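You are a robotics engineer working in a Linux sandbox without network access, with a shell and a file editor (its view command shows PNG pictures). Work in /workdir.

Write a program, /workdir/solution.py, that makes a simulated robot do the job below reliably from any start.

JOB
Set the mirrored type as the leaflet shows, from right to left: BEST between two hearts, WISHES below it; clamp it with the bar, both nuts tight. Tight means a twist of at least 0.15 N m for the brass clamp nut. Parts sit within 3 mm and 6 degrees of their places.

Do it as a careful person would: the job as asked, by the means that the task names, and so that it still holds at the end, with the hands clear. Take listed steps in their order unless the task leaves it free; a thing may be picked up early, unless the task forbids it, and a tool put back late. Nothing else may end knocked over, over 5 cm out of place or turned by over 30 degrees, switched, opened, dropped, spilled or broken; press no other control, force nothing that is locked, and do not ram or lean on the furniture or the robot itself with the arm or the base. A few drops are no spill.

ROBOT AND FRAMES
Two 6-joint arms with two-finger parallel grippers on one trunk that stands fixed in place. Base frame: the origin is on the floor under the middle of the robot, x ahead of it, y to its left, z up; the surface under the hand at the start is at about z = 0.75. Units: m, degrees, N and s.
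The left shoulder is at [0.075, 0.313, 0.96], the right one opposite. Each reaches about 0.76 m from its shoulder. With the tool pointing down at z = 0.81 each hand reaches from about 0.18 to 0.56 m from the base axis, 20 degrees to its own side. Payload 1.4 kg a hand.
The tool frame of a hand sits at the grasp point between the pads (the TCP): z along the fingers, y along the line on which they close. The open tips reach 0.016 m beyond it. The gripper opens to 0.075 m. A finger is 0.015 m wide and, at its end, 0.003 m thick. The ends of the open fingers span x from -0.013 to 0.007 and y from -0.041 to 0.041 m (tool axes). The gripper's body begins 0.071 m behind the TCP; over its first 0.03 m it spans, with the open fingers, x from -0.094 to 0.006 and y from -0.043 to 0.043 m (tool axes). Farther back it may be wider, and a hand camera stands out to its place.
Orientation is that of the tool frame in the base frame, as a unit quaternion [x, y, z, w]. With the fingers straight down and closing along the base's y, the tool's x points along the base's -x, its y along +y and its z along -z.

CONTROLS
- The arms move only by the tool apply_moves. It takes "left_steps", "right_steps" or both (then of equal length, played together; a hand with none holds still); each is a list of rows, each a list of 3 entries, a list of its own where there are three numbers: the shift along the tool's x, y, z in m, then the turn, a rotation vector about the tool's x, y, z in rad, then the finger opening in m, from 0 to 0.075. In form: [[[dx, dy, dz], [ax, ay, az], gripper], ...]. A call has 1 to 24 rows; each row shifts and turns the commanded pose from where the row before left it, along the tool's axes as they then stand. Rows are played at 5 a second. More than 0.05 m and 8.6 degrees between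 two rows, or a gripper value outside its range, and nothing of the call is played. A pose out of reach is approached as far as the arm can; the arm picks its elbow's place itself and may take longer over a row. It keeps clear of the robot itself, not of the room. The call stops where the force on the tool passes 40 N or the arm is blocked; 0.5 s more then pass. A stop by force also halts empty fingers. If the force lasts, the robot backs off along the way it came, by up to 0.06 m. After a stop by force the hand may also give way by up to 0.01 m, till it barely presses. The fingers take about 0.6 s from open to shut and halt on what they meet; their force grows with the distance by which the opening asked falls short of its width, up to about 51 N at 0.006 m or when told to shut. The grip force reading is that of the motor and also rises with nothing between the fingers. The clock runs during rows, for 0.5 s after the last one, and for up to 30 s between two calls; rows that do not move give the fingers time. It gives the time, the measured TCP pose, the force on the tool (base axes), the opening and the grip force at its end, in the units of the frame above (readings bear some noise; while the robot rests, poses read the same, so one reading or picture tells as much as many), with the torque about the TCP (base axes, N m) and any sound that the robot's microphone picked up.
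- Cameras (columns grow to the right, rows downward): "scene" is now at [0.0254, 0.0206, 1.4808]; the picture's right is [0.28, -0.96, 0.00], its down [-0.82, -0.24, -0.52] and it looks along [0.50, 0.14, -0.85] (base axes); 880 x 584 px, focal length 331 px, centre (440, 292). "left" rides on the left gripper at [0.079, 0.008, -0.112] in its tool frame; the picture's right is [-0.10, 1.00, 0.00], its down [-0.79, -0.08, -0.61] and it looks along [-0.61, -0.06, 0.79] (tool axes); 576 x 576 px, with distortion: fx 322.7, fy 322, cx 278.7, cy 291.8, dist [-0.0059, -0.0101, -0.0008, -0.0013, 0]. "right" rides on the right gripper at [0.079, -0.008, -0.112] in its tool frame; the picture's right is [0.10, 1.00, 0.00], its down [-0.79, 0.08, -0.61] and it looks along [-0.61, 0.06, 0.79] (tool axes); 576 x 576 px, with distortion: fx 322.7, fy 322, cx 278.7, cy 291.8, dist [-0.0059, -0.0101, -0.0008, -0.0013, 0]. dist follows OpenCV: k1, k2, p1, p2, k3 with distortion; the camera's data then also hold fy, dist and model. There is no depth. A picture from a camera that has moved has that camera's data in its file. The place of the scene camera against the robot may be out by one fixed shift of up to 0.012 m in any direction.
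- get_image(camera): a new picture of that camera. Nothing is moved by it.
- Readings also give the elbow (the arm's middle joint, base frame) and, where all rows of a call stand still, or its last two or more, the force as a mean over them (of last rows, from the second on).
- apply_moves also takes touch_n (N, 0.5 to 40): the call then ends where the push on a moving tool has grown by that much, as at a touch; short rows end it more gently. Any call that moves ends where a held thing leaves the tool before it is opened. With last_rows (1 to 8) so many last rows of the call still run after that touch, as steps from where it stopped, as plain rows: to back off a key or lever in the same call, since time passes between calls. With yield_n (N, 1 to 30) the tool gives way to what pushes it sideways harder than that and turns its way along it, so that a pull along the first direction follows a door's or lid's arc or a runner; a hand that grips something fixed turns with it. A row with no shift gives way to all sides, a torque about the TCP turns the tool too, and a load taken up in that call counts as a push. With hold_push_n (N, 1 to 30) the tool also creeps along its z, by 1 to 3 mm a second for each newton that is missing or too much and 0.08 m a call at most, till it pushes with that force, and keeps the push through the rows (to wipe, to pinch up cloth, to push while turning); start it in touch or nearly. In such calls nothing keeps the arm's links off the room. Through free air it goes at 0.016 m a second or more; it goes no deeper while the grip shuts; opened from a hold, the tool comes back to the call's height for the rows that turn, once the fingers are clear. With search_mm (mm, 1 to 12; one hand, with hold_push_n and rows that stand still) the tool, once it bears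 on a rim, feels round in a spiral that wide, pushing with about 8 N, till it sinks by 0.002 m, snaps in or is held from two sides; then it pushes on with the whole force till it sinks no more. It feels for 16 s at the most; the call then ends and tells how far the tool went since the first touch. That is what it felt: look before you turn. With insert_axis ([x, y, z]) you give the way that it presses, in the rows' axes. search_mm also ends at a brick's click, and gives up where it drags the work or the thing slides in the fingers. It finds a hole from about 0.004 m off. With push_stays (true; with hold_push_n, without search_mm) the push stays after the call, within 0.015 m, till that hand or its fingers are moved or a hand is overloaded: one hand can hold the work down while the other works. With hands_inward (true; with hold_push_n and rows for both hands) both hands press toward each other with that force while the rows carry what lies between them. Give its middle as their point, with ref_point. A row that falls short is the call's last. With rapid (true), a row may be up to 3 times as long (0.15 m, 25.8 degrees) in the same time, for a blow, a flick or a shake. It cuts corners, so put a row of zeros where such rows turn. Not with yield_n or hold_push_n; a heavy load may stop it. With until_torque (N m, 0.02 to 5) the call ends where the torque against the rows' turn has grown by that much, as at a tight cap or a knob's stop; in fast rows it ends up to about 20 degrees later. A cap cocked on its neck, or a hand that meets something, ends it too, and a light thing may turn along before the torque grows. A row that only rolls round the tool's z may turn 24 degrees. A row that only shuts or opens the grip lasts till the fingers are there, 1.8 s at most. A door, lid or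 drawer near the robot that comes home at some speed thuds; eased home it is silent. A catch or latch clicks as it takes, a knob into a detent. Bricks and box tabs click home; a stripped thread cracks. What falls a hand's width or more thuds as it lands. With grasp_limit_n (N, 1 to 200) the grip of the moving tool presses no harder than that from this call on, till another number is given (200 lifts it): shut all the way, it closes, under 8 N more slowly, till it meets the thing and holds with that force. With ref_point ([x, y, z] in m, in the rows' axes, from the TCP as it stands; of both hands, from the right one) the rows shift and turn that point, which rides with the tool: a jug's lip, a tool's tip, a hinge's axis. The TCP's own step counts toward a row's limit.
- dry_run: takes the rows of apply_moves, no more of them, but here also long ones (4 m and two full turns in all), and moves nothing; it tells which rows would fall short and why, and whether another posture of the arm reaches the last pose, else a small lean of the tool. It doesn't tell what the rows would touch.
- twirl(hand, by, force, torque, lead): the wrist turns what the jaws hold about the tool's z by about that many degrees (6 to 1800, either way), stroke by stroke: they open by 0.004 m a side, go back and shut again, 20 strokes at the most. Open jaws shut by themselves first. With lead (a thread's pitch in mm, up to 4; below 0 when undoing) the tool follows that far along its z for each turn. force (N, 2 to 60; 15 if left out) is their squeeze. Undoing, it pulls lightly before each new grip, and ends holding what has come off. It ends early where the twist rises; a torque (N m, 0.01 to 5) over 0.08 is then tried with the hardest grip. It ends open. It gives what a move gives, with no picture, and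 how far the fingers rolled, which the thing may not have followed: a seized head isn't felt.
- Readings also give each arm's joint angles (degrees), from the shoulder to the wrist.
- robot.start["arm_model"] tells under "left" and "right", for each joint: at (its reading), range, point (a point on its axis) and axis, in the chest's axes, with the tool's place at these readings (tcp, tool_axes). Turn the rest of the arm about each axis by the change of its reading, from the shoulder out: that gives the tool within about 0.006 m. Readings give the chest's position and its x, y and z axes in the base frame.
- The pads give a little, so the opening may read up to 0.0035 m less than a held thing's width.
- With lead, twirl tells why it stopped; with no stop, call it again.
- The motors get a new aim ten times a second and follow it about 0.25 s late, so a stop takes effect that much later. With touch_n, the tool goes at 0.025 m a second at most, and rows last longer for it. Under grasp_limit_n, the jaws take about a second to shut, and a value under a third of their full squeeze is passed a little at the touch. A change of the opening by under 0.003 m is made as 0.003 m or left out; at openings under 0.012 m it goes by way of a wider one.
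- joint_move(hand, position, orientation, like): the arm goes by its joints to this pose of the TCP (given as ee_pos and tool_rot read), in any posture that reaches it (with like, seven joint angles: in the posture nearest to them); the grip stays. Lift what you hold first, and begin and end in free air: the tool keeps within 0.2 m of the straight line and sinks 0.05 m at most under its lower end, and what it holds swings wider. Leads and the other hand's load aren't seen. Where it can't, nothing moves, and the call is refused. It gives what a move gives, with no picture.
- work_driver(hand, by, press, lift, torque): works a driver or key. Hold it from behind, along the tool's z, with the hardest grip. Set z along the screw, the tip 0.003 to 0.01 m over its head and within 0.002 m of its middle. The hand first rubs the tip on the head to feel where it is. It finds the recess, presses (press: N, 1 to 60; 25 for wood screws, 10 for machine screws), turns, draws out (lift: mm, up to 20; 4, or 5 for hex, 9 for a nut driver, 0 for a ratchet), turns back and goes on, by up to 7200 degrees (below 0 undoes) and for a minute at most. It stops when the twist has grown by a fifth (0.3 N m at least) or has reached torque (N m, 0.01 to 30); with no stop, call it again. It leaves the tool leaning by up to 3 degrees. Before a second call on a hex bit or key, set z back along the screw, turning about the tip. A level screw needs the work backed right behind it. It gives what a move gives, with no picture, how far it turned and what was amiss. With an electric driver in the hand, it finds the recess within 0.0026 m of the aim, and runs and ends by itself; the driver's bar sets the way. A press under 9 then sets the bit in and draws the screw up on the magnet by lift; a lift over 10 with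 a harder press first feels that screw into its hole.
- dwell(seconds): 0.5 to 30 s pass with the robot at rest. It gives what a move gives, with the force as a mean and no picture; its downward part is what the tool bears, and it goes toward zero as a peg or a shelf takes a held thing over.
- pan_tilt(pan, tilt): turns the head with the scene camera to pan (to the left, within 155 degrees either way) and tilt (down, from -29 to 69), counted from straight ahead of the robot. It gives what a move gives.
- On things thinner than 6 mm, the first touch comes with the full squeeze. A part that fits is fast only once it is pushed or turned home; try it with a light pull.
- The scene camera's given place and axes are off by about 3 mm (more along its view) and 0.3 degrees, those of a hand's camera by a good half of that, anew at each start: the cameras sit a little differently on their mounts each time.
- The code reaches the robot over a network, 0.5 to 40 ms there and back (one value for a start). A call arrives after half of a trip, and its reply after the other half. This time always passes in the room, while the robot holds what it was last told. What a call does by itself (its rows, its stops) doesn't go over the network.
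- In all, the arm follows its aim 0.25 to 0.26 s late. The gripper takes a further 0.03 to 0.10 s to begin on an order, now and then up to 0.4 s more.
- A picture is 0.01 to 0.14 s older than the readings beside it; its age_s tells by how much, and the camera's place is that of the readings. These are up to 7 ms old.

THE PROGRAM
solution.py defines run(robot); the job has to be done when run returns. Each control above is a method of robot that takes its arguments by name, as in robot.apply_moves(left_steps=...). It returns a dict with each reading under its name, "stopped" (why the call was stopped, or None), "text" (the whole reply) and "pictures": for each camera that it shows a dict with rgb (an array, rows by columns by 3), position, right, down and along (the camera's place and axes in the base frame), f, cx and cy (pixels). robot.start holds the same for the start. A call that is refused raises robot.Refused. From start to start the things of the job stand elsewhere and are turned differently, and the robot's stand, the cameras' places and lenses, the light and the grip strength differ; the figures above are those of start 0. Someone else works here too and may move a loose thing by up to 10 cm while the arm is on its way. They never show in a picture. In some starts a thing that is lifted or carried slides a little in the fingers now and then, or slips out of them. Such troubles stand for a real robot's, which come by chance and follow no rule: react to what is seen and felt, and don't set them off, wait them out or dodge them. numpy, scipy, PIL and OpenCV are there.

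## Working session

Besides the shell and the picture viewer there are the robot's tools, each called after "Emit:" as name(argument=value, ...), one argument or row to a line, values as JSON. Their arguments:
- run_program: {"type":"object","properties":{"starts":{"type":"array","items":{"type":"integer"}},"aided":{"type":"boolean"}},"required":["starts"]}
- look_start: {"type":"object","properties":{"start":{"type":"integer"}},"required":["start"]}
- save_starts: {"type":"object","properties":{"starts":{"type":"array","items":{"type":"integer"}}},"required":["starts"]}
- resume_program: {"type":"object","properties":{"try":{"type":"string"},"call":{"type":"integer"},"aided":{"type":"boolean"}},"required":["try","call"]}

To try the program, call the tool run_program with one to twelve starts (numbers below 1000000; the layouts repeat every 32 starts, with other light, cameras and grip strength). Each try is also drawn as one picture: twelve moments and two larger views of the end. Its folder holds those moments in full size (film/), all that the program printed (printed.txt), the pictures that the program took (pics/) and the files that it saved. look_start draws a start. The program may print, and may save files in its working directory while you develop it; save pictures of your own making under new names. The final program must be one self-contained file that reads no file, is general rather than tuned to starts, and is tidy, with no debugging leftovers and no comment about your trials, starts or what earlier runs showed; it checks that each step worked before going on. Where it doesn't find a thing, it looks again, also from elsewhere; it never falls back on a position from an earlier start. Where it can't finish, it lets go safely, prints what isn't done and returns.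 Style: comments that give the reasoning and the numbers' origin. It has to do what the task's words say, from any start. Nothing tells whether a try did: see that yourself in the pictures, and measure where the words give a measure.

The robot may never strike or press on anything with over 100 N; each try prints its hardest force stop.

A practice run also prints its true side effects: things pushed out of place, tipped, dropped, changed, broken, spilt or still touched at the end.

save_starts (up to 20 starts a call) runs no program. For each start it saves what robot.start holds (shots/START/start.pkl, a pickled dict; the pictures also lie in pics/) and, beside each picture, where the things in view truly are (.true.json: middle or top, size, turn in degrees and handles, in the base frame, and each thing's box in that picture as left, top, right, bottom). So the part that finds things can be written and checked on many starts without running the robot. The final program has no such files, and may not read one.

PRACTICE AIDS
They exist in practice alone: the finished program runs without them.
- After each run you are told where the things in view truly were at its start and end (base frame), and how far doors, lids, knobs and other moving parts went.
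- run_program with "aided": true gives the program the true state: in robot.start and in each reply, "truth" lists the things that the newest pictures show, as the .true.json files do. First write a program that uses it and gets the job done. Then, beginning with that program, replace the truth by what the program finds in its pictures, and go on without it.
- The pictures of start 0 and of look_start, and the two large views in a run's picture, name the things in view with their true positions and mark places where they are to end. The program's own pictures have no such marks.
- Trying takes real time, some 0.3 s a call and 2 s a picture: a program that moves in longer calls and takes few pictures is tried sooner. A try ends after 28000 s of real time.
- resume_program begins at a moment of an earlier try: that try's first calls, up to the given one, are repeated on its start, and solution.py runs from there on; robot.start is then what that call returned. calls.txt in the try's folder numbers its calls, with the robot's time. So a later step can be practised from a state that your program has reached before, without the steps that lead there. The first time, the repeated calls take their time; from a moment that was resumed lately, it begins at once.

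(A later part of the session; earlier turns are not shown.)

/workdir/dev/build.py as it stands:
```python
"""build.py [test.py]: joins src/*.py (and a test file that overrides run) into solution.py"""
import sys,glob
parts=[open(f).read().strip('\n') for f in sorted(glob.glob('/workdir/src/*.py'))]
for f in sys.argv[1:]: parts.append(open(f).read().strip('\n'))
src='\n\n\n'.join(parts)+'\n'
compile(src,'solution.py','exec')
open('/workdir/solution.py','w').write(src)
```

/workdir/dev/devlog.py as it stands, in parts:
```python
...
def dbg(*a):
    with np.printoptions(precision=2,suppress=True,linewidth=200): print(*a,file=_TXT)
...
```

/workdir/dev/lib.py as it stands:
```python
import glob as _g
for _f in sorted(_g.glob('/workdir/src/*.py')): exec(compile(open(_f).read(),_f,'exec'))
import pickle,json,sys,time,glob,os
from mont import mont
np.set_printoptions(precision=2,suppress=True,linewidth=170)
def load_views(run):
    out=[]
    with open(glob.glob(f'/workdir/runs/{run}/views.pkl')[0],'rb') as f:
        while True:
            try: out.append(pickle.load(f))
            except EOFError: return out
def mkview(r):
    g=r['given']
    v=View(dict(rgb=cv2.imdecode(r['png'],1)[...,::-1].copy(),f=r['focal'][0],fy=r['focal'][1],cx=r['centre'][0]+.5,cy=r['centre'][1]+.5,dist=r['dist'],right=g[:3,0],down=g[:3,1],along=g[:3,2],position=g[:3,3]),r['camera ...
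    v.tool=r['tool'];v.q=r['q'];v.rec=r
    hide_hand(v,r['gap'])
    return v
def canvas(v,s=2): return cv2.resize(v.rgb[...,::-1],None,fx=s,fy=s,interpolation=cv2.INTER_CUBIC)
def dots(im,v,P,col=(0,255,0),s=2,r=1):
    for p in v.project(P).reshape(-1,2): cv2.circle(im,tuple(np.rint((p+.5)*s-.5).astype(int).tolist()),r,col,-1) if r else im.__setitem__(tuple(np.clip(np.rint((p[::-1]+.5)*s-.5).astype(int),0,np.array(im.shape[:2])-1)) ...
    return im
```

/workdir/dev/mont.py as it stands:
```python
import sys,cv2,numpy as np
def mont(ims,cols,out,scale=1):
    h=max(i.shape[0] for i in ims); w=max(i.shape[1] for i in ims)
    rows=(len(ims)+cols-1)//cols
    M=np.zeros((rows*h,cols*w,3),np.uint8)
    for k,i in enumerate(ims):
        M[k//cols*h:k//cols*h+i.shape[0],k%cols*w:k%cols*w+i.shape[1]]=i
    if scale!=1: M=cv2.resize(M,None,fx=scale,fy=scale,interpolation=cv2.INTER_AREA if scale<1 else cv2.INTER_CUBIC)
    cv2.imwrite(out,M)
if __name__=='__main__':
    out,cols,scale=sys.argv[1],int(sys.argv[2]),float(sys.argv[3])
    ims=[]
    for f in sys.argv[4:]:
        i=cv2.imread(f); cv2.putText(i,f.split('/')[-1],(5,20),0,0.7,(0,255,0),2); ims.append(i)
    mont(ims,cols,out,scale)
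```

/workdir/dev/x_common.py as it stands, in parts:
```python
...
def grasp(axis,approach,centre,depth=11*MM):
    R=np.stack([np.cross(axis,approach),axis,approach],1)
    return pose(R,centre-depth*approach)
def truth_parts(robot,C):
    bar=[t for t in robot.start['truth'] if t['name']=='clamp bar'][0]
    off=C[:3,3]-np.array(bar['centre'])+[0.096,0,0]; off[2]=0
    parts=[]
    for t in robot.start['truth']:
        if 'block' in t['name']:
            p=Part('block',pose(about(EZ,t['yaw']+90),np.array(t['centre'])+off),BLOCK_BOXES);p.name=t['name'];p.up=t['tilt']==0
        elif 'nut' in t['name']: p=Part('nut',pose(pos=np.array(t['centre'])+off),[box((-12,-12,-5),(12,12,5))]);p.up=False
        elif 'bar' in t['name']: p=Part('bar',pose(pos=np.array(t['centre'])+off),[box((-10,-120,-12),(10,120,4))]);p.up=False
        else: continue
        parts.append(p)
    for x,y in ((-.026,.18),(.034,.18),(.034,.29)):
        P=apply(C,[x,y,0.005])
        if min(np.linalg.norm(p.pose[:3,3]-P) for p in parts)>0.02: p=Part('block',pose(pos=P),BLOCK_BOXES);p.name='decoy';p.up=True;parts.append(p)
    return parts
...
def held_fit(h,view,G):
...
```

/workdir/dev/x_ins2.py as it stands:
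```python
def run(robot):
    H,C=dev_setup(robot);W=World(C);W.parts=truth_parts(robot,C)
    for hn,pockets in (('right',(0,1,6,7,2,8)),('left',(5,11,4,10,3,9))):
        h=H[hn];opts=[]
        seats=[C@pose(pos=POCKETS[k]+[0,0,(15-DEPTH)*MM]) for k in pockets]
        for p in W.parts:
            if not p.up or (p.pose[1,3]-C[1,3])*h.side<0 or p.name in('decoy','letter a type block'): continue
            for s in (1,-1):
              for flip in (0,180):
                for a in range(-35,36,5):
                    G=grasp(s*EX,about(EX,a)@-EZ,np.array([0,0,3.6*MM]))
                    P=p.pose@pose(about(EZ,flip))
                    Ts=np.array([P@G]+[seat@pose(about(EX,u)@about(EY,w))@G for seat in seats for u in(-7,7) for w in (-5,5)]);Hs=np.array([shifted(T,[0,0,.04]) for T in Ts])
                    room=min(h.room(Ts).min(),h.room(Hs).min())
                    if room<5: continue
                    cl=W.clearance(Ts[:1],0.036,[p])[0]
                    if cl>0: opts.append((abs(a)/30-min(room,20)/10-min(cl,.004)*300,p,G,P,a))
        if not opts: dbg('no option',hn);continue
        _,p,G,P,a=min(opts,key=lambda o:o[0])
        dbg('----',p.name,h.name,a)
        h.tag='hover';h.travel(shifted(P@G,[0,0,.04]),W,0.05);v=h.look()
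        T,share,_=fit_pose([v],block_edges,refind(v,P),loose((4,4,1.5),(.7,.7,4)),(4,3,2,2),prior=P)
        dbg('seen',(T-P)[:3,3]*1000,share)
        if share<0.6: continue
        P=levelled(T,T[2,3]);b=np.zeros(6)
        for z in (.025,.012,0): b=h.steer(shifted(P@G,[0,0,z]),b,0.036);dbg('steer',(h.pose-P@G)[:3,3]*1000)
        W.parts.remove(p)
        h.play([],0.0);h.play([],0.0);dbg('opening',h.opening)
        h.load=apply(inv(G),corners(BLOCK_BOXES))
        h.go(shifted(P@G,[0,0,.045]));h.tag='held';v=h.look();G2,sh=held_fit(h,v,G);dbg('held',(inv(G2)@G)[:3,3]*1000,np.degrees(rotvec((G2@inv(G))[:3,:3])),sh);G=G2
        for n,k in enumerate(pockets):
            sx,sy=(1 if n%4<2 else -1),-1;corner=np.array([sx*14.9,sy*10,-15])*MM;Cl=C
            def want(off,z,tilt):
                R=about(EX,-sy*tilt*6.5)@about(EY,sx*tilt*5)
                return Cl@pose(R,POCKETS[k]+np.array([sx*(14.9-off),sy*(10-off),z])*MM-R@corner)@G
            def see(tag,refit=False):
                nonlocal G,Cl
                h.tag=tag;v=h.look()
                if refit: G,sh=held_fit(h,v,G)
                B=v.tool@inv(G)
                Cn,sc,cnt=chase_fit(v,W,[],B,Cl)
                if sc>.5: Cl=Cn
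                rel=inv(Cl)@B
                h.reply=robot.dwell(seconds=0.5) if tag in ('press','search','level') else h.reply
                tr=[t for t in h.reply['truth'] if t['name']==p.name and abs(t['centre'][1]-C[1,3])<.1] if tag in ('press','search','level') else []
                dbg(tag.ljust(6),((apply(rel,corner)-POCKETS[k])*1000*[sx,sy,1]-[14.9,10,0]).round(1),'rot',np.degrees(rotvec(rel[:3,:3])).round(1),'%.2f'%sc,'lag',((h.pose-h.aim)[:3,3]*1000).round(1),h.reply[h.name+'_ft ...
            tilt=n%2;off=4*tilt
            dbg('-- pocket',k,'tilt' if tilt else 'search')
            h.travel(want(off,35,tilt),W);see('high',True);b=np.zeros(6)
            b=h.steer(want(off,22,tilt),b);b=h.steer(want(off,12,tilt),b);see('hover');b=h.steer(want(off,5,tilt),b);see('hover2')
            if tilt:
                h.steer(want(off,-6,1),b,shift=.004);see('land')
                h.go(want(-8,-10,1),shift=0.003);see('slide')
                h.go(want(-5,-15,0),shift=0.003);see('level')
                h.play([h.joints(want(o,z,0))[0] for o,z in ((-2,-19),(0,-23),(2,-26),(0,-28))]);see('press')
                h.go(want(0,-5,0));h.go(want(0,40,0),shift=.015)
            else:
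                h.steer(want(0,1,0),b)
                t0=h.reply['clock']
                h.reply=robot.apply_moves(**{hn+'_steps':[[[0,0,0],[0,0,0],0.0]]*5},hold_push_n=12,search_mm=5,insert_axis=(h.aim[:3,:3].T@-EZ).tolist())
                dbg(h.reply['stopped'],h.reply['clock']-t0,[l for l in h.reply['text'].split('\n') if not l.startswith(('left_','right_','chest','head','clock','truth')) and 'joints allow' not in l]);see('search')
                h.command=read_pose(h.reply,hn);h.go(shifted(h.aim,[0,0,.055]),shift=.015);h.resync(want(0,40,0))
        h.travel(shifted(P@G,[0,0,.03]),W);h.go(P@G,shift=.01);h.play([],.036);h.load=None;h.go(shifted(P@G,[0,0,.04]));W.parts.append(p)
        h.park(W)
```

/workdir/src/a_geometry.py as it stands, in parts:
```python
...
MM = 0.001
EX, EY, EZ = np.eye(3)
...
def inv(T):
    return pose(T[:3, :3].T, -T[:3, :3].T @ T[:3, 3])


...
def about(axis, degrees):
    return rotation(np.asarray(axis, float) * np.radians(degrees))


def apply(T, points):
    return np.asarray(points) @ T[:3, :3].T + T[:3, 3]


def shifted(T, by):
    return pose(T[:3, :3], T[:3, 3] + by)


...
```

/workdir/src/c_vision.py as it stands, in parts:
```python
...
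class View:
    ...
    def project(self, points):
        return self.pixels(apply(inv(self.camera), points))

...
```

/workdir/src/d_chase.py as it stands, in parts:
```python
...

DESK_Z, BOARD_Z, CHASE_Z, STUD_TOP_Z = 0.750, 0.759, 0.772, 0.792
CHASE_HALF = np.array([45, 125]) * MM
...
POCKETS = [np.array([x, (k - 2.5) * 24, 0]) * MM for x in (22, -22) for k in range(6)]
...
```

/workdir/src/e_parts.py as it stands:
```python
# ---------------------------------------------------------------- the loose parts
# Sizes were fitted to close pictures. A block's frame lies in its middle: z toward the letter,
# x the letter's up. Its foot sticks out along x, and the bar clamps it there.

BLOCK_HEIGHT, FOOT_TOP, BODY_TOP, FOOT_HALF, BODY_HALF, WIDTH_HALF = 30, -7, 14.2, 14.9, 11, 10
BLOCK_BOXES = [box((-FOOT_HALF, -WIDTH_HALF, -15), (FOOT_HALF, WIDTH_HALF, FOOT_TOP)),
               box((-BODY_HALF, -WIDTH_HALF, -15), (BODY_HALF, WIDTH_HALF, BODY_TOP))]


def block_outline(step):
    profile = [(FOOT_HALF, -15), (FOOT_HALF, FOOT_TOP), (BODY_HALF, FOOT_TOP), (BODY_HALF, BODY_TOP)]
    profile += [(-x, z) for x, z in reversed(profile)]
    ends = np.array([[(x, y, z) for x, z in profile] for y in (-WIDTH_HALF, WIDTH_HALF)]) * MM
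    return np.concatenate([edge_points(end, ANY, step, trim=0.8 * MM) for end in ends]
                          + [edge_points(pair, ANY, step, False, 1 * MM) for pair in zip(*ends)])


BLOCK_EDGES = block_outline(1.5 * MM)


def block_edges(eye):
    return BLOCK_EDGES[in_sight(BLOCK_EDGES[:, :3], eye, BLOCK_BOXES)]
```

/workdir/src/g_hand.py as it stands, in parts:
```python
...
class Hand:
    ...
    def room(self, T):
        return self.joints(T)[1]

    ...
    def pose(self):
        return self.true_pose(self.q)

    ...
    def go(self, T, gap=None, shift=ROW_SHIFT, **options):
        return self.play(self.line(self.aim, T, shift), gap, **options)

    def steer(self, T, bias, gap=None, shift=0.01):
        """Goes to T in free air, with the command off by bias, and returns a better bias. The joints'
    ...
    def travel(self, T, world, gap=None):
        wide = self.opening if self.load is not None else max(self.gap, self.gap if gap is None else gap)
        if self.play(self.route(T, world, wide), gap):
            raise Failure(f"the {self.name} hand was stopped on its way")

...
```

```bash
cd /workdir && cat > dev/keep.sh <<'EOF'
for f in /workdir/runs/*/cache_*.pkl; do [ $f -nt /workdir/dev/cache.stamp ] && b=$(basename $f) && cp $f /workdir/dev/cache/${b#cache_}; done; touch /workdir/dev/cache.stamp
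EOF
touch -d '-20 minutes' dev/cache.stamp; rm -f runs/009_start0/cache_*; sh dev/keep.sh; sed 's/  */ /g' runs/011_start0/dev.txt
```

```text
left 8 [-0.12 0.06 0.43 4.12 0.05 -2.83] [9.52 2.87 0.24] [ 0.4 -0.22 -0.09] [0.63 0.74 0.45]
right 8 [-0.28 0.82 0.34 -2.07 0.59 1.89] [-17.73 6.55 4.08] [-0.4 -0.75 -0.22] [0.15 0.39 1.56]
---- letter b type block right 35
seen [ 1.6 -1.64 -0.4 ] 0.9424176
steer [ 2. 0.55 28.4 ]
steer [ 0.91 -0. 13.36]
steer [-1.53 1.39 0.46]
opening 0.0212
held [ 0.83 -0.24 -0.06] [-1.68 0.33 -0.39] 0.96004754
-- pocket 0 search
high [-0.1 0.1 36.9] rot [ 0.4 -0.5 -0.6] 0.72 lag [ 0.5 -0.7 2.8] [-3.3, -1.5, 0.2] []
hover [-0. -0.2 14.7] rot [ 0.1 -0.4 -0.2] 0.71 lag [ 0.9 -1.1 3.4] [0.1, 0.1, 0.7] []
hover2 [-0.4 0.6 6.3] rot [-0.2 -0.1 0. ] 0.73 lag [ 1. -1.2 3.1] [1.4, 0.1, -0.1] []
stopped in row 5 (right hand): it sank and bears again, or is held from two sides; the commanded pose is now the measured one 4.0 ['the right tool went since the first touch: [-0.0004, 0.0023, -0.0056]', 'stopped in row 5 (right hand): it sank and bears again, or is held from two sides; the commanded pose is now the measured one']
search [-0.1 -2.5 -6.1] rot [ 1.4 -0.7 -0.2] 0.68 lag [ 1.3 0.9 -5.1] [1.6, -0.3, -0.3] [([0.477, -0.02, 0.78], 1)]
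-- pocket 1 tilt
high [-5.5 -2.5 36.5] rot [ 6.1 4.6 -0.2] 0.72 lag [ 0.7 -2.8 1. ] [-5.8, -2.5, -0.4] []
hover [-4. -2. 14.5] rot [6.2 4.9 0.2] 0.70 lag [-0.2 -1.4 2.7] [-0.3, -0.6, -0.1] []
hover2 [-2.9 -2.5 6.9] rot [6.3 4.8 0.1] 0.71 lag [ 0.5 -1.6 3.1] [-0.6, -0.6, 1.1] []
land [-3.1 -3.1 -2.3] rot [ 6.4 4.6 -0.2] 0.71 lag [ 2.4 -2.1 5.8] [-1.4, -2.4, 1.5] []
slide [ 0.5 -2.6 -3.6] rot [7.6 5.1 1. ] 0.65 lag [-4.3 6.2 5.8] [-3.0, 1.1, 0.7] []
level [ 0.5 -2.2 -6.3] rot [1.9 1. 0.4] 0.74 lag [-3. 6.9 8. ] [0.8, 1.0, 2.6] [([0.477, 0.004, 0.78], 2)]
press [ 0.5 -2.4 -6.5] rot [ 2. 0.7 -0.2] 0.75 lag [ 0.6 3. 21.1] [0.5, -1.5, 6.8] [([0.478, 0.004, 0.78], 1)]
-- pocket 6 search
high [ 1.9 0.3 33.4] rot [-0.3 1.1 -0.3] 0.86 lag [ 0.2 1.1 -3. ] [4.5, 2.2, -1.4] []
hover [ 0.9 -0.6 13.9] rot [0.2 0.2 0.1] 0.90 lag [0.2 1.9 1.9] [0.0, 0.2, -0.1] []
hover2 [1.7 0.7 5.4] rot [-0. 0.4 0. ] 0.86 lag [-0. 0.4 1.9] [-0.6, -0.6, 0.0] []
None 17.799999999999997 ['the right tool went since the first touch: [0.0012, 0.0003, -0.0004]']
search [-0. -1.1 -4.8] rot [ 1.4 1.4 -0.4] 0.81 lag [ 3.5 0.1 -5.3] [-2.7, -1.1, 8.1] [([0.434, -0.019, 0.78], 1)]
-- pocket 7 tilt
high [-2.7 1.6 34.3] rot [ 4.6 -5.2 -1. ] 0.89 lag [-0.1 -1.6 -2.5] [2.7, 0.8, 0.4] []
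hover [-2.8 -5.2 14.1] rot [ 6.8 -5. -0.3] 0.89 lag [ 1.2 -1.3 3.3] [-1.2, -1.6, 0.8] []
hover2 [-2.1 -4.8 5.3] rot [ 6.8 -4.8 -0.3] 0.86 lag [ 0.4 -0.8 2.4] [-3.2, -1.5, 0.4] []
land [-2.9 -5.3 -0.9] rot [ 6.8 -5. -0.2] 0.83 lag [ 0.7 -0.2 7.6] [-0.3, -0.9, 1.0] []
slide [-0.6 -3.2 -1.5] rot [ 8.1 -7. 0.3] 0.85 lag [9.9 8.9 9. ] [3.8, 2.5, 0.1] []
level [ 0. -0.1 -5.6] rot [ 1.8 -1.2 0. ] 0.85 lag [4.4 4.7 9. ] [-1.5, 0.0, 1.7] [([0.433, 0.004, 0.78], 1)]
press [-0.1 -0.8 -5.5] rot [ 0.8 0. -0.7] 0.86 lag [ 1.5 0.2 22. ] [-1.8, -3.0, 8.1] [([0.434, 0.005, 0.78], 1)]
-- pocket 2 search
high [-6.4 -1.8 36. ] rot [ 0.1 -0.2 -0.6] 0.75 lag [-4. 1.3 0.6] [-2.9, -0.6, 0.5] []
hover [ 0.5 0.7 14.7] rot [-0.3 -0.1 -0.1] 0.70 lag [-0.9 -0.1 2.1] [-0.2, -0.1, 1.6] []
hover2 [1.1 0.2 6.6] rot [-0.1 -0.4 -0.1] 0.78 lag [ 0.9 -0.6 3.2] [0.4, 0.6, 0.7] []
stopped in row 5 (right hand): it sank and bears again, or is held from two sides; the commanded pose is now the measured one 3.5 ['the right tool went since the first touch: [-0.0013, 0.0008, -0.0056]', 'stopped in row 5 (right hand): it sank and bears again, or is held from two sides; the commanded pose is now the measured one']
search [ 0.1 -1.7 -6.2] rot [ 1.1 -0.2 -0.7] 0.77 lag [ 1.2 1.3 -4.8] [1.0, -0.4, -0.3] [([0.477, 0.029, 0.78], 1)]
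-- pocket 8 tilt
high [-5. -0. 31.8] rot [ 6. 4.8 -0.4] 0.84 lag [ 1.1 -3.2 -3.6] [-3.2, -2.3, 0.6] []
hover [-4.3 -2.2 14.4] rot [6.2 4.9 0. ] 0.87 lag [ 0.8 -1.2 2.6] [-1.5, -0.8, 0.5] []
hover2 [-4.8 -3.6 5. ] rot [6.4 5.2 0.2] 0.85 lag [ 1.1 -1.3 2. ] [0.1, 0.2, 0.8] []
land [-3.3 -4.6 -2.1] rot [6.8 4.8 0.1] 0.84 lag [ 2.2 -0.6 5.3] [0.0, -0.7, 0.9] []
slide [ 0.2 -2.2 -4. ] rot [7.5 5.4 1. ] 0.82 lag [-4.1 6.8 5.6] [1.5, 2.0, 0.0] []
level [ 0.3 -1.4 -6.1] rot [2. 1.4 0.3] 0.80 lag [-3.2 5.7 8. ] [-0.1, 0.3, 3.5] [([0.434, 0.029, 0.78], 2)]
press [ 0.2 -1.2 -6.1] rot [ 1.7 1.2 -0.8] 0.82 lag [ 1. 1.9 21.3] [-0.9, -2.8, 8.4] [([0.434, 0.029, 0.78], 1)]
---- letter e type block left -20
seen [2.55 1.58 0.43] 0.8689655
steer [-4.53 -1.63 27.09]
steer [-1.56 -0.13 14.32]
steer [ 1.23 -1.05 0.53]
opening 0.0212
held [-1.26 -0.4 1.84] [ 0.61 -0.57 -0.12] 0.9596774
-- pocket 5 search
high [-2.9 -2.9 39.9] rot [ 0.6 -0.6 0.1] 0.82 lag [-3.7 1. 3.1] [-4.9, 2.6, -0.1] []
hover [-1. 0.8 11.3] rot [ 0.3 -0.2 -0. ] 0.85 lag [-4.5 0. 3.3] [1.0, 0.0, 0.3] []
hover2 [0.7 2.3 5.9] rot [ 0.1 -0.3 -0.1] 0.85 lag [-4.6 -2.7 3.6] [-3.1, 1.7, 0.7] []
None 17.69999999999999 ['the left tool went since the first touch: [0.0021, -0.0003, 0.0]']
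search [ 4.4 1.6 -1.1] rot [ 1. -1.4 1.4] 0.86 lag [-2.6 -6.8 -0.6] [-2.4, 4.7, 8.9] [([0.482, 0.1, 0.786], 2)]
-- pocket 11 tilt
high [-2.6 -4.1 32.2] rot [ 6.2 5.1 -0.1] 0.82 lag [ 1.6 0.7 -2.5] [4.4, -2.1, -1.3] []
hover [-2.2 -3.7 13.6] rot [6.4 5. 0.2] 0.86 lag [ 1.6 -0. 3.2] [0.2, -0.4, 0.3] []
hover2 [-3.7 -4.3 4.6] rot [6.4 5.1 0.3] 0.89 lag [0.7 0.2 2.8] [0.2, 0.8, 1.1] []
land [-2.7 -3.7 -3.9] rot [6.7 4.8 0.7] 0.86 lag [ 0.6 -0.2 4.6] [0.3, 0.3, 2.2] []
slide [-0.4 -1.4 -4.6] rot [7.7 6.6 0.6] 0.87 lag [-8.8 8.3 5.5] [-6.2, 5.6, 3.2] []
level [ 0.7 -0.6 -2.4] rot [1.9 0.9 0.8] 0.92 lag [-4.3 5.3 12.6] [-0.4, 0.5, 6.4] [([0.435, 0.103, 0.786], 2)]
press [ 1.1 -0.4 -1.1] rot [-0.2 0. 0.9] 0.92 lag [-0.3 0.9 25.4] [-2.5, 1.3, 12.6] [([0.435, 0.103, 0.786], 1)]
-- pocket 4 search
high [ 0.3 -3.4 38.4] rot [-0. -0.5 -0.1] 0.83 lag [-0.7 0.8 1. ] [-6.4, 3.4, -0.6] []
hover [-0.5 0.7 13.2] rot [-0. -0.5 -0.2] 0.84 lag [ 0.2 -0.4 3.7] [0.3, 1.0, 0.4] []
hover2 [-1.3 1.2 5. ] rot [-0. -0.2 0. ] 0.87 lag [ 0. -1.4 3.2] [2.6, -1.3, 1.6] []
None 18.299999999999983 ['the left tool went since the first touch: [0.0008, -0.0003, 0.0003]']
search [-0.3 1.4 -5.4] rot [-0.5 1.6 0.4] 0.89 lag [ 0.6 -2.5 -5.5] [-4.6, 2.0, 8.8] [([0.479, 0.076, 0.78], 2)]
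-- pocket 10 tilt
high [-2.1 -5.5 33. ] rot [ 6.6 -4. -0.6] 0.85 lag [-1. 0.6 -2.6] [4.0, -3.2, -0.7] []
hover [-4.6 -3.4 14. ] rot [ 6.5 -5.3 -0.2] 0.86 lag [-1.7 -2.2 3.7] [-3.0, 2.7, 0.0] []
hover2 [-4.7 -3.9 4.1] rot [ 6.7 -4.9 0. ] 0.91 lag [-0.5 -0.7 3. ] [0.0, 0.2, 0.3] []
land [-5.9 -3.9 -2.7] rot [ 6.6 -5. -0.1] 0.91 lag [ 0.5 -0.4 5.9] [-2.3, -0.8, 4.3] []
slide [-5.4 -1.3 -3.5] rot [ 8. -7.4 0.4] 0.93 lag [9.1 5.2 7.2] [2.2, 1.3, 7.2] []
level [-5.4 -0.7 -1.1] rot [ 1. -2.5 0.9] 0.93 lag [ 8. 5.6 14.8] [-1.9, 2.5, 5.3] [([0.439, 0.078, 0.787], 4)]
press [-5.5 -0.3 -0.8] rot [-0.1 -1.4 1.2] 0.92 lag [ 3.6 1.4 25.9] [-3.4, 2.2, 11.2] [([0.439, 0.078, 0.786], 2)]
-- pocket 3 search
high [-0.1 -1.9 36.3] rot [ 0.3 -0.6 -0. ] 0.84 lag [0.3 1.1 0.6] [-5.7, 3.5, -1.4] []
hover [-0.8 1.1 11.6] rot [-0.2 0.1 -0. ] 0.82 lag [-0. -0.9 2.8] [3.0, -1.6, 0.6] []
hover2 [0.7 1. 6.4] rot [ 0.1 0. -0.2] 0.85 lag [-0.3 -0.3 2.6] [-0.3, -0.3, 1.5] []
None 17.899999999999977 ['the left tool went since the first touch: [0.0019, -0.0004, -0.0003]']
search [ 4.7 1.6 -1. ] rot [-0.8 -1.6 1.5] 0.84 lag [ 1.2 -3.9 -1.7] [-2.2, 1.9, 9.0] [([0.483, 0.052, 0.786], 2)]
-- pocket 9 tilt
high [-4.6 -3.8 32.1] rot [6.9 4.9 0. ] 0.84 lag [-0.2 -0.2 -2. ] [1.8, -1.7, 0.1] []
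hover [-3.3 -3.3 13.1] rot [6.7 5.1 0.2] 0.83 lag [ 0.6 -0. 2.8] [-0.7, 0.0, 1.2] []
hover2 [-2.8 -2.8 5.3] rot [6.4 5.1 0.3] 0.87 lag [ 0.3 -2.1 3.6] [3.7, -3.3, -0.7] []
land [-1.8 -2.7 -3.8] rot [6.4 4.9 0.3] 0.93 lag [ 1.9 -2.1 5.6] [4.6, -3.0, 1.4] []
slide [-0.7 -1.3 -4.5] rot [7.9 7.2 0.7] 0.90 lag [-8.5 8.2 5.7] [-3.2, 2.0, 3.0] []
level [ 0.5 -0.2 -2.3] rot [1.9 0.5 1. ] 0.94 lag [-4.3 5.7 12.9] [0.2, -0.3, 7.2] [([0.435, 0.054, 0.786], 2)]
press [ 0.8 0.1 -1.4] rot [-0.3 0.2 1. ] 0.92 lag [-1.2 -0.4 25.1] [-2.4, 0.8, 12.2] [([0.435, 0.054, 0.786], 0)]
```

```bash
cd /workdir/dev
cat > t21.py <<'EOF'
from lib import *
exec(open('x_common.py').read())
R=load_views('011_start0');ims=[]
for i,r in enumerate(R):
    if r['tag'] in('high','search','press') and len(ims)<99:
        v=mkview(r);a=35 if r['hand']=='right' else -20
        best=None
        for s in (1,-1):
            G=grasp(s*EX,about(EX,a)@-EZ,np.array([0,0,3.6*MM]));G2,sh=held_fit(None,v,G)
            if best is None or sh>best[1]: best=G2,sh
        G,sh=best;B=v.tool@inv(G);print(i,r['hand'],r['tag'],inv(G)[:3,3]*1000,np.degrees(np.arctan2(inv(G)[0,2],-inv(G)[2,2])).round(1),round(sh,2))
        if i in (18,21,52,55,56,62):
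            im=canvas(v,5);E=block_edges(apply(inv(B),v.camera[:3,3]));dots(im,v,apply(B,E[:,:3]),s=5,r=1)
            x,y=np.rint(v.project(B[:3,3])*5).astype(int);ims.append(im[y-250:y+250,x-250:x+250])
mont(ims,3,'/tmp/a.png')
EOF
python3 t21.py
```

```text
18 right high [ 2.38 -0.45 14.13] -33.0 0.86
21 right search [ 0.38 -0.49 17.34] 35.2 0.88
22 right high [ 2.48 -0.63 13.84] -33.1 0.82
28 right press [-0.1  -0.28 16.44] 39.6 0.78
29 right high [ 0.79 -0.26 16.66] 35.3 0.84
32 right search [ 0.6  -0.19 16.9 ] 35.0 0.89
33 right high [ 2.52 -0.27 13.82] -33.5 0.89
39 right press [ 0.07 -0.2  17.84] 35.2 0.83
40 right high [ 2.47 -0.63 13.78] -33.3 0.8
43 right search [ 0.99 -0.42 15.83] 35.5 0.84
44 right high [ 2.5  -0.47 13.51] -33.2 0.83
50 right press [ 0.84 -0.36 16.35] 35.2 0.93
53 left high [ 0.07 -0.56 15.75] -19.5 0.98
56 left search [-0.02 -0.55 15.81] -19.3 0.98
57 left high [-0.31 -0.32 16.37] -19.5 0.9
63 left press [-0.02 -0.55 15.75] -19.4 0.98
64 left high [ 0.14 -0.57 15.58] -19.5 0.96
67 left search [ 0.15 -0.6  14.75] -18.0 0.86
68 left high [ 0.02 -0.56 15.73] -19.5 0.96
74 left press [-0.01 -0.55 15.67] -19.4 0.97
75 left high [ 0.17 -0.56 15.46] -19.5 0.95
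78 left search [ 0.31 -0.56 14.86] -19.0 0.91
79 left high [-0.3  -0.33 16.26] -19.8 0.94
85 left press [ 0.16 -0.56 15.27] -19.3 0.93
```

View /tmp/a.png

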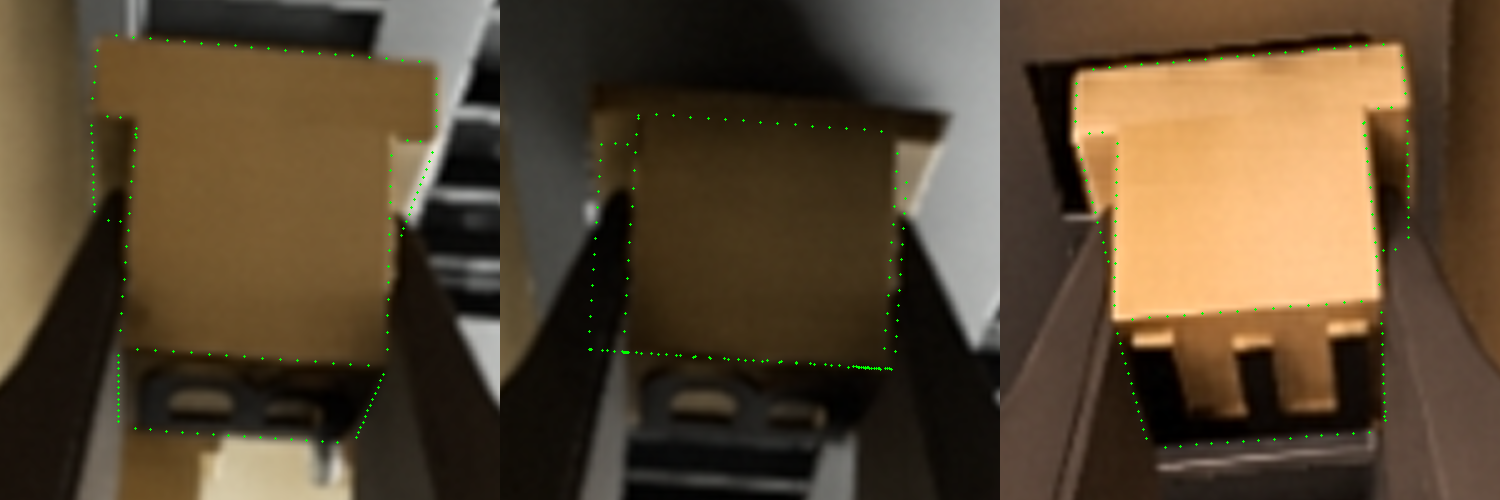

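```bash
cd /workdir/dev && cat > t22.py <<'EOF'
from lib import *
R=load_views('011_start0');ims=[]
for i in (60,61,62,63,82,83,84,85):
    v=mkview(R[i]);im=cv2.convertScaleAbs(canvas(v,3),alpha=1.5)[540:1000,640:1040].copy();cv2.putText(im,R[i]['tag'],(5,20),0,.7,(0,255,0),2);ims.append(im)
mont(ims,4,'/tmp/a.png')
EOF
python3 t22.py
```

```text
(no output)
```

View /tmp/a.png

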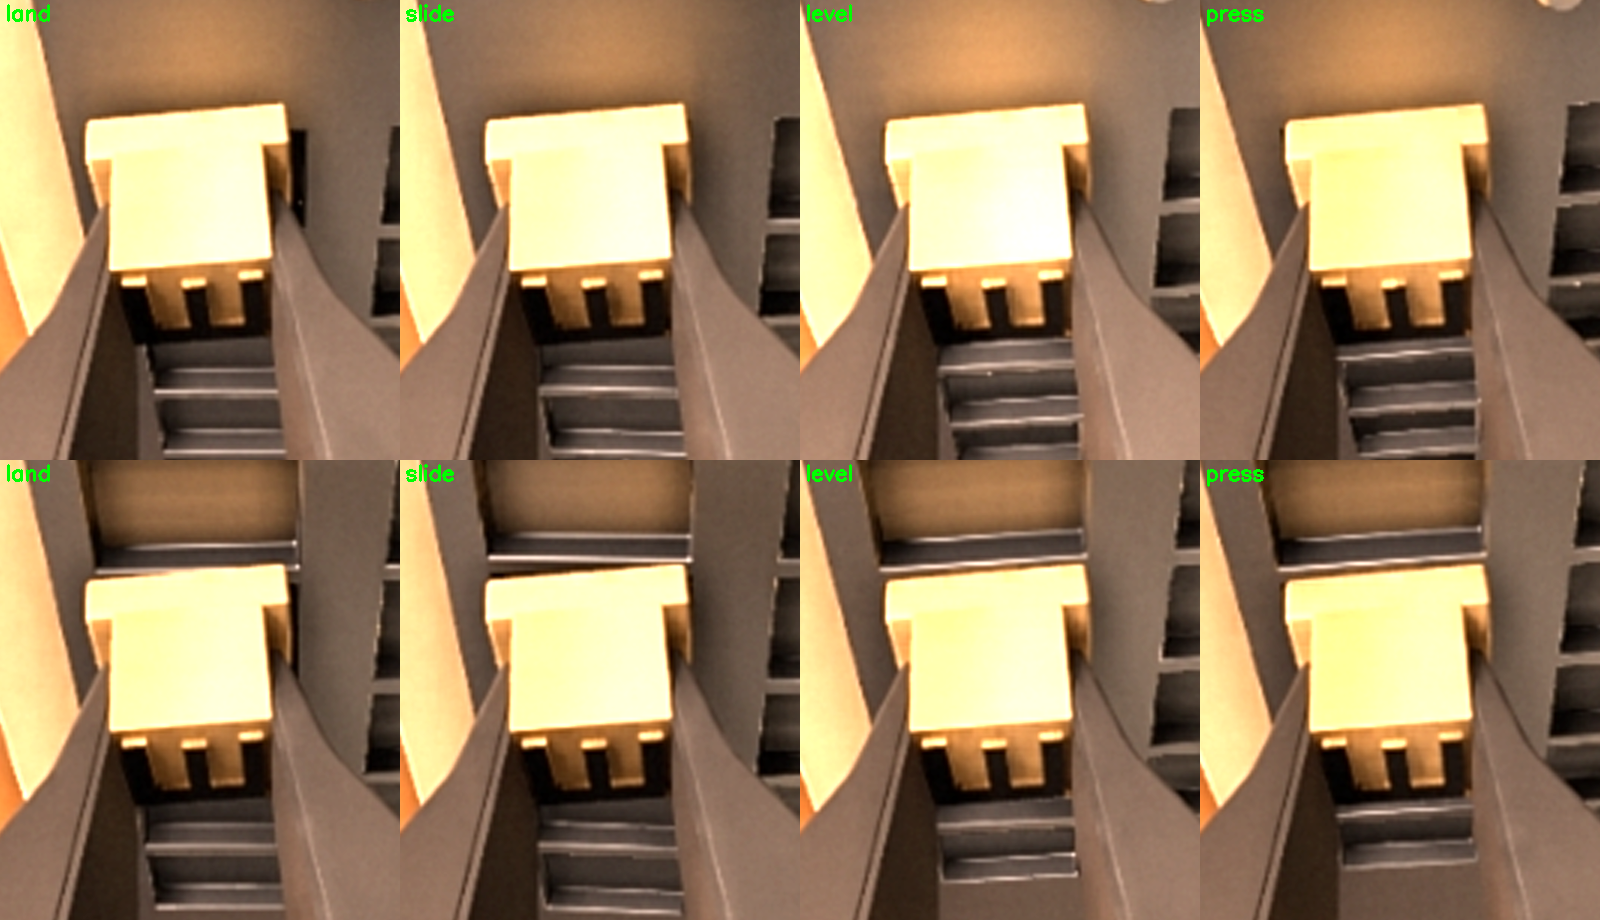

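```bash
cd /workdir && sed -i 's/0.750, 0.759, 0.772, 0.792/0.750, 0.759, 0.771, 0.792/' src/d_chase.py && rm dev/cache/*.pkl && sed -i 's/^DEPTH=5/DEPTH=6/' dev/x_common.py && sed -i 's/^BLOCK_EDGES = block_outline(1.5 \* MM)/BLOCK_EDGES = block_outline(1.5 * MM)\nBLOCK_EDGES[:, :3] *= 0.987      # the edges are rounded, so the block looks that much smaller/' src/e_parts.py && python3 - <<'EOF'
p='/workdir/dev/x_common.py';s=open(p).read()
s=s.replace("""    bar=[t for t in robot.start['truth'] if t['name']=='clamp bar'][0]
    off=C[:3,3]-np.array(bar['centre'])+[0.096,0,0]; off[2]=0
""","""    CH=np.array([(.455,.04),(.505,.04),(.505,-.01),(.505,-.11),(.505,.09),(.455,.09),(.555,-.06)])
    off=np.append(C[:2,3]-CH[np.argmin(np.linalg.norm(CH-C[:2,3],axis=1))],0);robot_off[:]=off
    seen={}
    for t in robot.start['truth']+robot.pan_tilt(pan=0,tilt=58)['truth']*0+robot.get_image(camera='scene')['truth']:
        if 'size' in t: seen[t['name'],round(t['centre'][0],2),round(t['centre'][1],2)]=t
""").replace("    for t in robot.start['truth']:\n        if 'block'","    for t in seen.values():\n        if 'block'").replace("def truth_parts","robot_off=np.zeros(3)\ndef truth_parts")
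open(p,'w').write(s)
s=open('/workdir/dev/x_ins2.py').read()
s=s.replace("for seat in seats for u in(-7,7) for w in (-5,5)]);Hs","for seat in seats for u in(7,) for w in (5,)]);Hs")
s=s.replace("""                    room=min(h.room(Ts).min(),h.room(Hs).min())
                    if room<5: continue
""","""                    rooms=np.minimum(h.room(Ts),h.room(Hs));room=rooms[0];good=[k for k,r in zip(pockets,rooms[1:]) if r>9]
                    if room<5 or not good: continue
""").replace("-min(cl,.004)*300,p,G,P,a))","-min(cl,.004)*300-len(good)+rng.uniform(0,1),p,G,P,a,good))").replace("_,p,G,P,a=min","_,p,G,P,a,pockets=min").replace("def run(robot):\n","def run(robot):\n    rng=np.random.default_rng(1)\n")
i=s.index("            tilt=n%2");j=s.index("        h.travel(shifted(P@G,[0,0,.03])")
s=s[:i]+'''            off=4.5;dbg('-- pocket',k)
            h.travel(want(off,35,1),W);see('high',True);b=np.zeros(6)
            b=h.steer(want(off,22,1),b);b=h.steer(want(off,12,1),b);see('hover',True);b=h.steer(want(off,4,1),b)
            h.steer(want(off,-6,1),b,shift=.004);see('land')
            def push(dx,dy,z,tilt,shift=.003):
                here=apply(inv(Cl)@h.pose@inv(G),corner)-POCKETS[k]
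                R=about(EX,-sy*tilt*6.5)@about(EY,sx*tilt*5)
                T=Cl@pose(R,POCKETS[k]+np.array([here[0]+sx*dx*MM,here[1]+sy*dy*MM,here[2]+z*MM])-R@corner)@G
                h.go(T,shift=shift)
            push(15,0,-7,1);see('x')
            push(2,16,-7,1);see('y')
            push(4,7,-11,0);see('level')
            push(0,0,-16,0);see('press')
            push(0,0,0,0);h.go(want(0,40,0),shift=.015)
'''+s[j:]
s=s.replace("sx,sy=(1 if n%4<2 else -1),-1","sx,sy=1,-1").replace("if tag in ('press','search','level')","if tag in ('press',)").replace("[(t['centre'],t['tilt']) for t in tr]","[((np.array(t['centre'])+robot_off-apply(C,POCKETS[k]))*1000).round().tolist() for t in tr]")
open('/workdir/dev/x_ins3.py','w').write(s)
EOF
python3 dev/build.py dev/devlog.py dev/x_common.py dev/x_ins3.py
```

```text
(no output)
```

Emit:
run_program(
  starts=[0,3,18,19],
  aided=true,
)

```text
start 0: the program ran to its end; ended at 290 s after 297 calls; force stops 0; side effects: none; picture: runs/012_start0/film.png
truly, at the start (base frame, m): heart type block middle [0.367, 0.367, 0.76], turned 137.0 degrees; letter b type block middle [0.557, -0.202, 0.774], turned 0.0 degrees; letter e type block middle [0.519, 0.284, 0.774], turned 43.0 degrees; letter s type block middle [0.357, -0.13, 0.765], turned -133.0 degrees; letter t type block middle [0.448, 0.399, 0.76], turned -176.0 degrees; heart type block middle [0.254, -0.139, 0.765], turned -60.0 degrees; letter w type block middle [0.567, 0.391, 0.76], turned 109.0 degrees; letter i type block middle [0.439, -0.214, 0.774], turned -100.0 degrees; letter s type block middle [0.394, -0.264, 0.774], turned 16.0 degrees; letter h type block middle [0.451, -0.287, 0.774], turned 69.0 degrees; letter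 e type block middle [0.549, 0.22, 0.774], turned -90.0 degrees; letter s type block middle [0.364, 0.301, 0.76], turned -14.0 degrees; clamp bar middle [0.551, 0.04, 0.771], turned -90.0 degrees; brass clamp nut middle [0.499, -0.152, 0.764], turned 17.0 degrees; brass clamp nut middle [0.424, -0.169, 0.764], turned -164.0 degrees; letter a type block middle [0.489, 0.33, 0.774], turned -90.0 degrees
truly, at the end (base frame, m): heart type block middle [0.367, 0.367, 0.76], turned 137.0 degrees; letter b type block middle [0.557, -0.202, 0.774], turned 0.0 degrees; letter e type block middle [0.521, 0.282, 0.774], turned 44.0 degrees; letter s type block middle [0.362, -0.121, 0.765], turned -136.0 degrees; letter t type block middle [0.448, 0.399, 0.76], turned -176.0 degrees; heart type block middle [0.254, -0.139, 0.765], turned -60.0 degrees; letter w type block middle [0.567, 0.391, 0.76], turned 109.0 degrees; letter i type block middle [0.439, -0.214, 0.774], turned -100.0 degrees; letter s type block middle [0.394, -0.264, 0.774], turned 16.0 degrees; letter h type block middle [0.451, -0.287, 0.774], turned 69.0 degrees; letter e type block middle [0.549, 0.22, 0.774], turned -90.0 degrees; letter s type block middle [0.364, 0.301, 0.76], turned -14.0 degrees; clamp bar middle [0.551, 0.04, 0.771], turned -90.0 degrees; brass clamp nut middle [0.499, -0.152, 0.764], turned 17.0 degrees; brass clamp nut middle [0.424, -0.169, 0.764], turned -164.0 degrees; letter a type block middle [0.489, 0.33, 0.774], turned -90.0 degrees

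start 3: the program ran to its end; ended at 269 s after 259 calls; force stops 0; side effects: none; picture: runs/012_start3/film.png
truly, at the start (base frame, m): heart type block middle [0.479, 0.275, 0.774], turned -90.0 degrees; letter b type block middle [0.449, -0.174, 0.774], turned -165.0 degrees; letter e type block middle [0.591, 0.349, 0.774], turned -79.0 degrees; letter s type block middle [0.506, -0.249, 0.774], turned -98.0 degrees; letter t type block middle [0.67, 0.082, 0.76], turned -80.0 degrees; heart type block middle [0.358, -0.132, 0.765], turned 86.0 degrees; letter i type block middle [0.519, -0.203, 0.774], turned 33.0 degrees; letter s type block middle [0.518, -0.302, 0.77], turned -28.0 degrees; letter h type block middle [0.572, -0.309, 0.769], turned -136.0 degrees; letter e type block middle [0.451, 0.32, 0.774], turned 33.0 degrees; letter s type block middle [0.441, 0.368, 0.774], turned -176.0 degrees; clamp bar middle [0.601, 0.04, 0.771], turned -90.0 degrees; brass clamp nut middle [0.351, -0.213, 0.755], turned -132.0 degrees; brass clamp nut middle [0.46, -0.221, 0.764], turned 24.0 degrees; letter n type block middle [0.479, 0.22, 0.774], turned -90.0 degrees; steel type chase middle [0.505, 0.04, 0.775], turned -90.0 degrees
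truly, at the end (base frame, m): heart type block middle [0.479, 0.275, 0.774], turned -90.0 degrees; letter b type block middle [0.45, -0.174, 0.774], turned -165.0 degrees; letter e type block middle [0.591, 0.349, 0.774], turned -79.0 degrees; letter s type block middle [0.509, -0.249, 0.774], turned -98.0 degrees; letter t type block middle [0.67, 0.082, 0.76], turned -80.0 degrees; heart type block middle [0.358, -0.132, 0.765], turned 86.0 degrees; letter w type block middle [0.611, 0.272, 0.774], turned 130.0 degrees; letter i type block middle [0.52, -0.203, 0.774], turned 33.0 degrees; letter s type block middle [0.518, -0.303, 0.77], turned -28.0 degrees; letter h type block middle [0.556, -0.322, 0.76], turned 44.0 degrees; letter e type block middle [0.451, 0.32, 0.774], turned 33.0 degrees; letter s type block middle [0.441, 0.368, 0.774], turned -176.0 degrees; clamp bar middle [0.601, 0.04, 0.771], turned -90.0 degrees; brass clamp nut middle [0.351, -0.213, 0.755], turned -132.0 degrees; brass clamp nut middle [0.461, -0.221, 0.764], turned 24.0 degrees; letter a type block middle [0.539, 0.33, 0.774], turned -90.0 degrees

start 18: the program ran to its end; ended at 134 s after 111 calls; force stops 0; side effects: none; picture: runs/012_start18/film.png
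truly, at the start (base frame, m): heart type block middle [0.502, 0.211, 0.774], turned 20.0 degrees; letter b type block middle [0.558, -0.249, 0.774], turned 117.0 degrees; letter e type block middle [0.475, 0.16, 0.77], turned -50.0 degrees; letter s type block middle [0.389, -0.268, 0.765], turned -73.0 degrees; letter t type block middle [0.647, 0.237, 0.774], turned -9.0 degrees; heart type block middle [0.61, -0.416, 0.76], turned 55.0 degrees; letter w type block middle [0.551, 0.301, 0.76], turned 145.0 degrees; letter i type block middle [0.44, -0.303, 0.765], turned 86.0 degrees; letter s type block middle [0.497, -0.358, 0.774], turned -113.0 degrees; letter h type block middle [0.499, -0.249, 0.774], turned -163.0 degrees; letter e type block middle [0.466, 0.088, 0.76], turned 2.0 degrees; letter s type block middle [0.511, 0.26, 0.774], turned 44.0 degrees; clamp bar middle [0.651, -0.06, 0.771], turned -90.0 degrees; brass clamp nut middle [0.552, -0.332, 0.764], turned -7.0 degrees; brass clamp nut middle [0.628, -0.328, 0.764], turned -2.0 degrees; desk top left drawer middle [0.512, 0.489, 0.636], slid to 0.0 (shut 0.0, open 0.33)
truly, at the end (base frame, m): heart type block middle [0.502, 0.211, 0.774], turned 20.0 degrees; letter b type block middle [0.558, -0.249, 0.774], turned 117.0 degrees; letter e type block middle [0.466, 0.176, 0.76], turned 170.0 degrees; letter s type block middle [0.389, -0.268, 0.765], turned -73.0 degrees; letter t type block middle [0.647, 0.237, 0.774], turned -9.0 degrees; heart type block middle [0.61, -0.416, 0.76], turned 55.0 degrees; letter w type block middle [0.551, 0.301, 0.76], turned 145.0 degrees; letter i type block middle [0.443, -0.297, 0.765], turned 88.0 degrees; letter s type block middle [0.497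, -0.358, 0.774], turned -113.0 degrees; letter h type block middle [0.499, -0.249, 0.774], turned -163.0 degrees; letter e type block middle [0.466, 0.088, 0.76], turned 2.0 degrees; letter s type block middle [0.511, 0.26, 0.774], turned 44.0 degrees; clamp bar middle [0.651, -0.06, 0.771], turned -90.0 degrees; brass clamp nut middle [0.552, -0.332, 0.764], turned -7.0 degrees; brass clamp nut middle [0.628, -0.328, 0.764], turned -2.0 degrees; desk top left drawer middle [0.512, 0.489, 0.636], slid to 0.0 (shut 0.0, open 0.33)
truly, parts that move: desk top left drawer slides from 0 (shut) to 330 (open) mm: 0 at the start, 0 to 0 on the way, 0 at the end

start 19: the program ran to its end; ended at 292 s after 278 calls; force stops 0; side effects: none; picture: runs/012_start19/film.png
truly, at the start (base frame, m): heart type block middle [0.444, 0.264, 0.774], turned -134.0 degrees; letter b type block middle [0.596, -0.172, 0.774], turned 32.0 degrees; letter e type block middle [0.549, 0.223, 0.774], turned 21.0 degrees; letter s type block middle [0.537, -0.179, 0.774], turned 53.0 degrees; letter t type block middle [0.603, 0.332, 0.77], turned -146.0 degrees; heart type block middle [0.603, -0.243, 0.774], turned 159.0 degrees; letter w type block middle [0.463, 0.342, 0.76], turned 68.0 degrees; letter i type block middle [0.395, -0.179, 0.765], turned 172.0 degrees; letter s type block middle [0.531, -0.376, 0.764], turned 6.0 degrees; letter h type block middle [0.458, -0.321, 0.774], turned 141.0 degrees; letter e type block middle [0.599, 0.17, 0.774], turned -90.0 degrees; letter s type block middle [0.419, 0.206, 0.76], turned 170.0 degrees; clamp bar middle [0.601, -0.01, 0.771], turned -90.0 degrees; brass clamp nut middle [0.577, -0.352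, 0.762], turned -4.0 degrees; brass clamp nut middle [0.379, -0.284, 0.755], turned -105.0 degrees; letter a type block middle [0.539, 0.28, 0.774], turned -90.0 degrees
truly, at the end (base frame, m): heart type block middle [0.445, 0.264, 0.774], turned -134.0 degrees; letter b type block middle [0.598, -0.17, 0.774], turned 34.0 degrees; letter e type block middle [0.548, 0.219, 0.774], turned 21.0 degrees; letter s type block middle [0.537, -0.179, 0.774], turned 53.0 degrees; letter t type block middle [0.603, 0.332, 0.77], turned -145.0 degrees; heart type block middle [0.534, -0.244, 0.774], turned 159.0 degrees; letter w type block middle [0.463, 0.342, 0.76], turned 68.0 degrees; letter i type block middle [0.395, -0.179, 0.765], turned 172.0 degrees; letter s type block middle [0.531, -0.376, 0.764], turned 6.0 degrees; letter h type block middle [0.458, -0.321, 0.774], turned 141.0 degrees; letter e type block middle [0.6, 0.17, 0.774], turned -90.0 degrees; letter s type block middle [0.419, 0.206, 0.76], turned 170.0 degrees; clamp bar middle [0.601, -0.01, 0.771], turned -90.0 degrees; brass clamp nut middle [0.577, -0.352, 0.762], turned -4.0 degrees; brass clamp nut middle [0.379, -0.284, 0.755], turned -105.0 degrees; letter a type block middle [0.54, 0.28, 0.774], turned -90.0 degrees
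```

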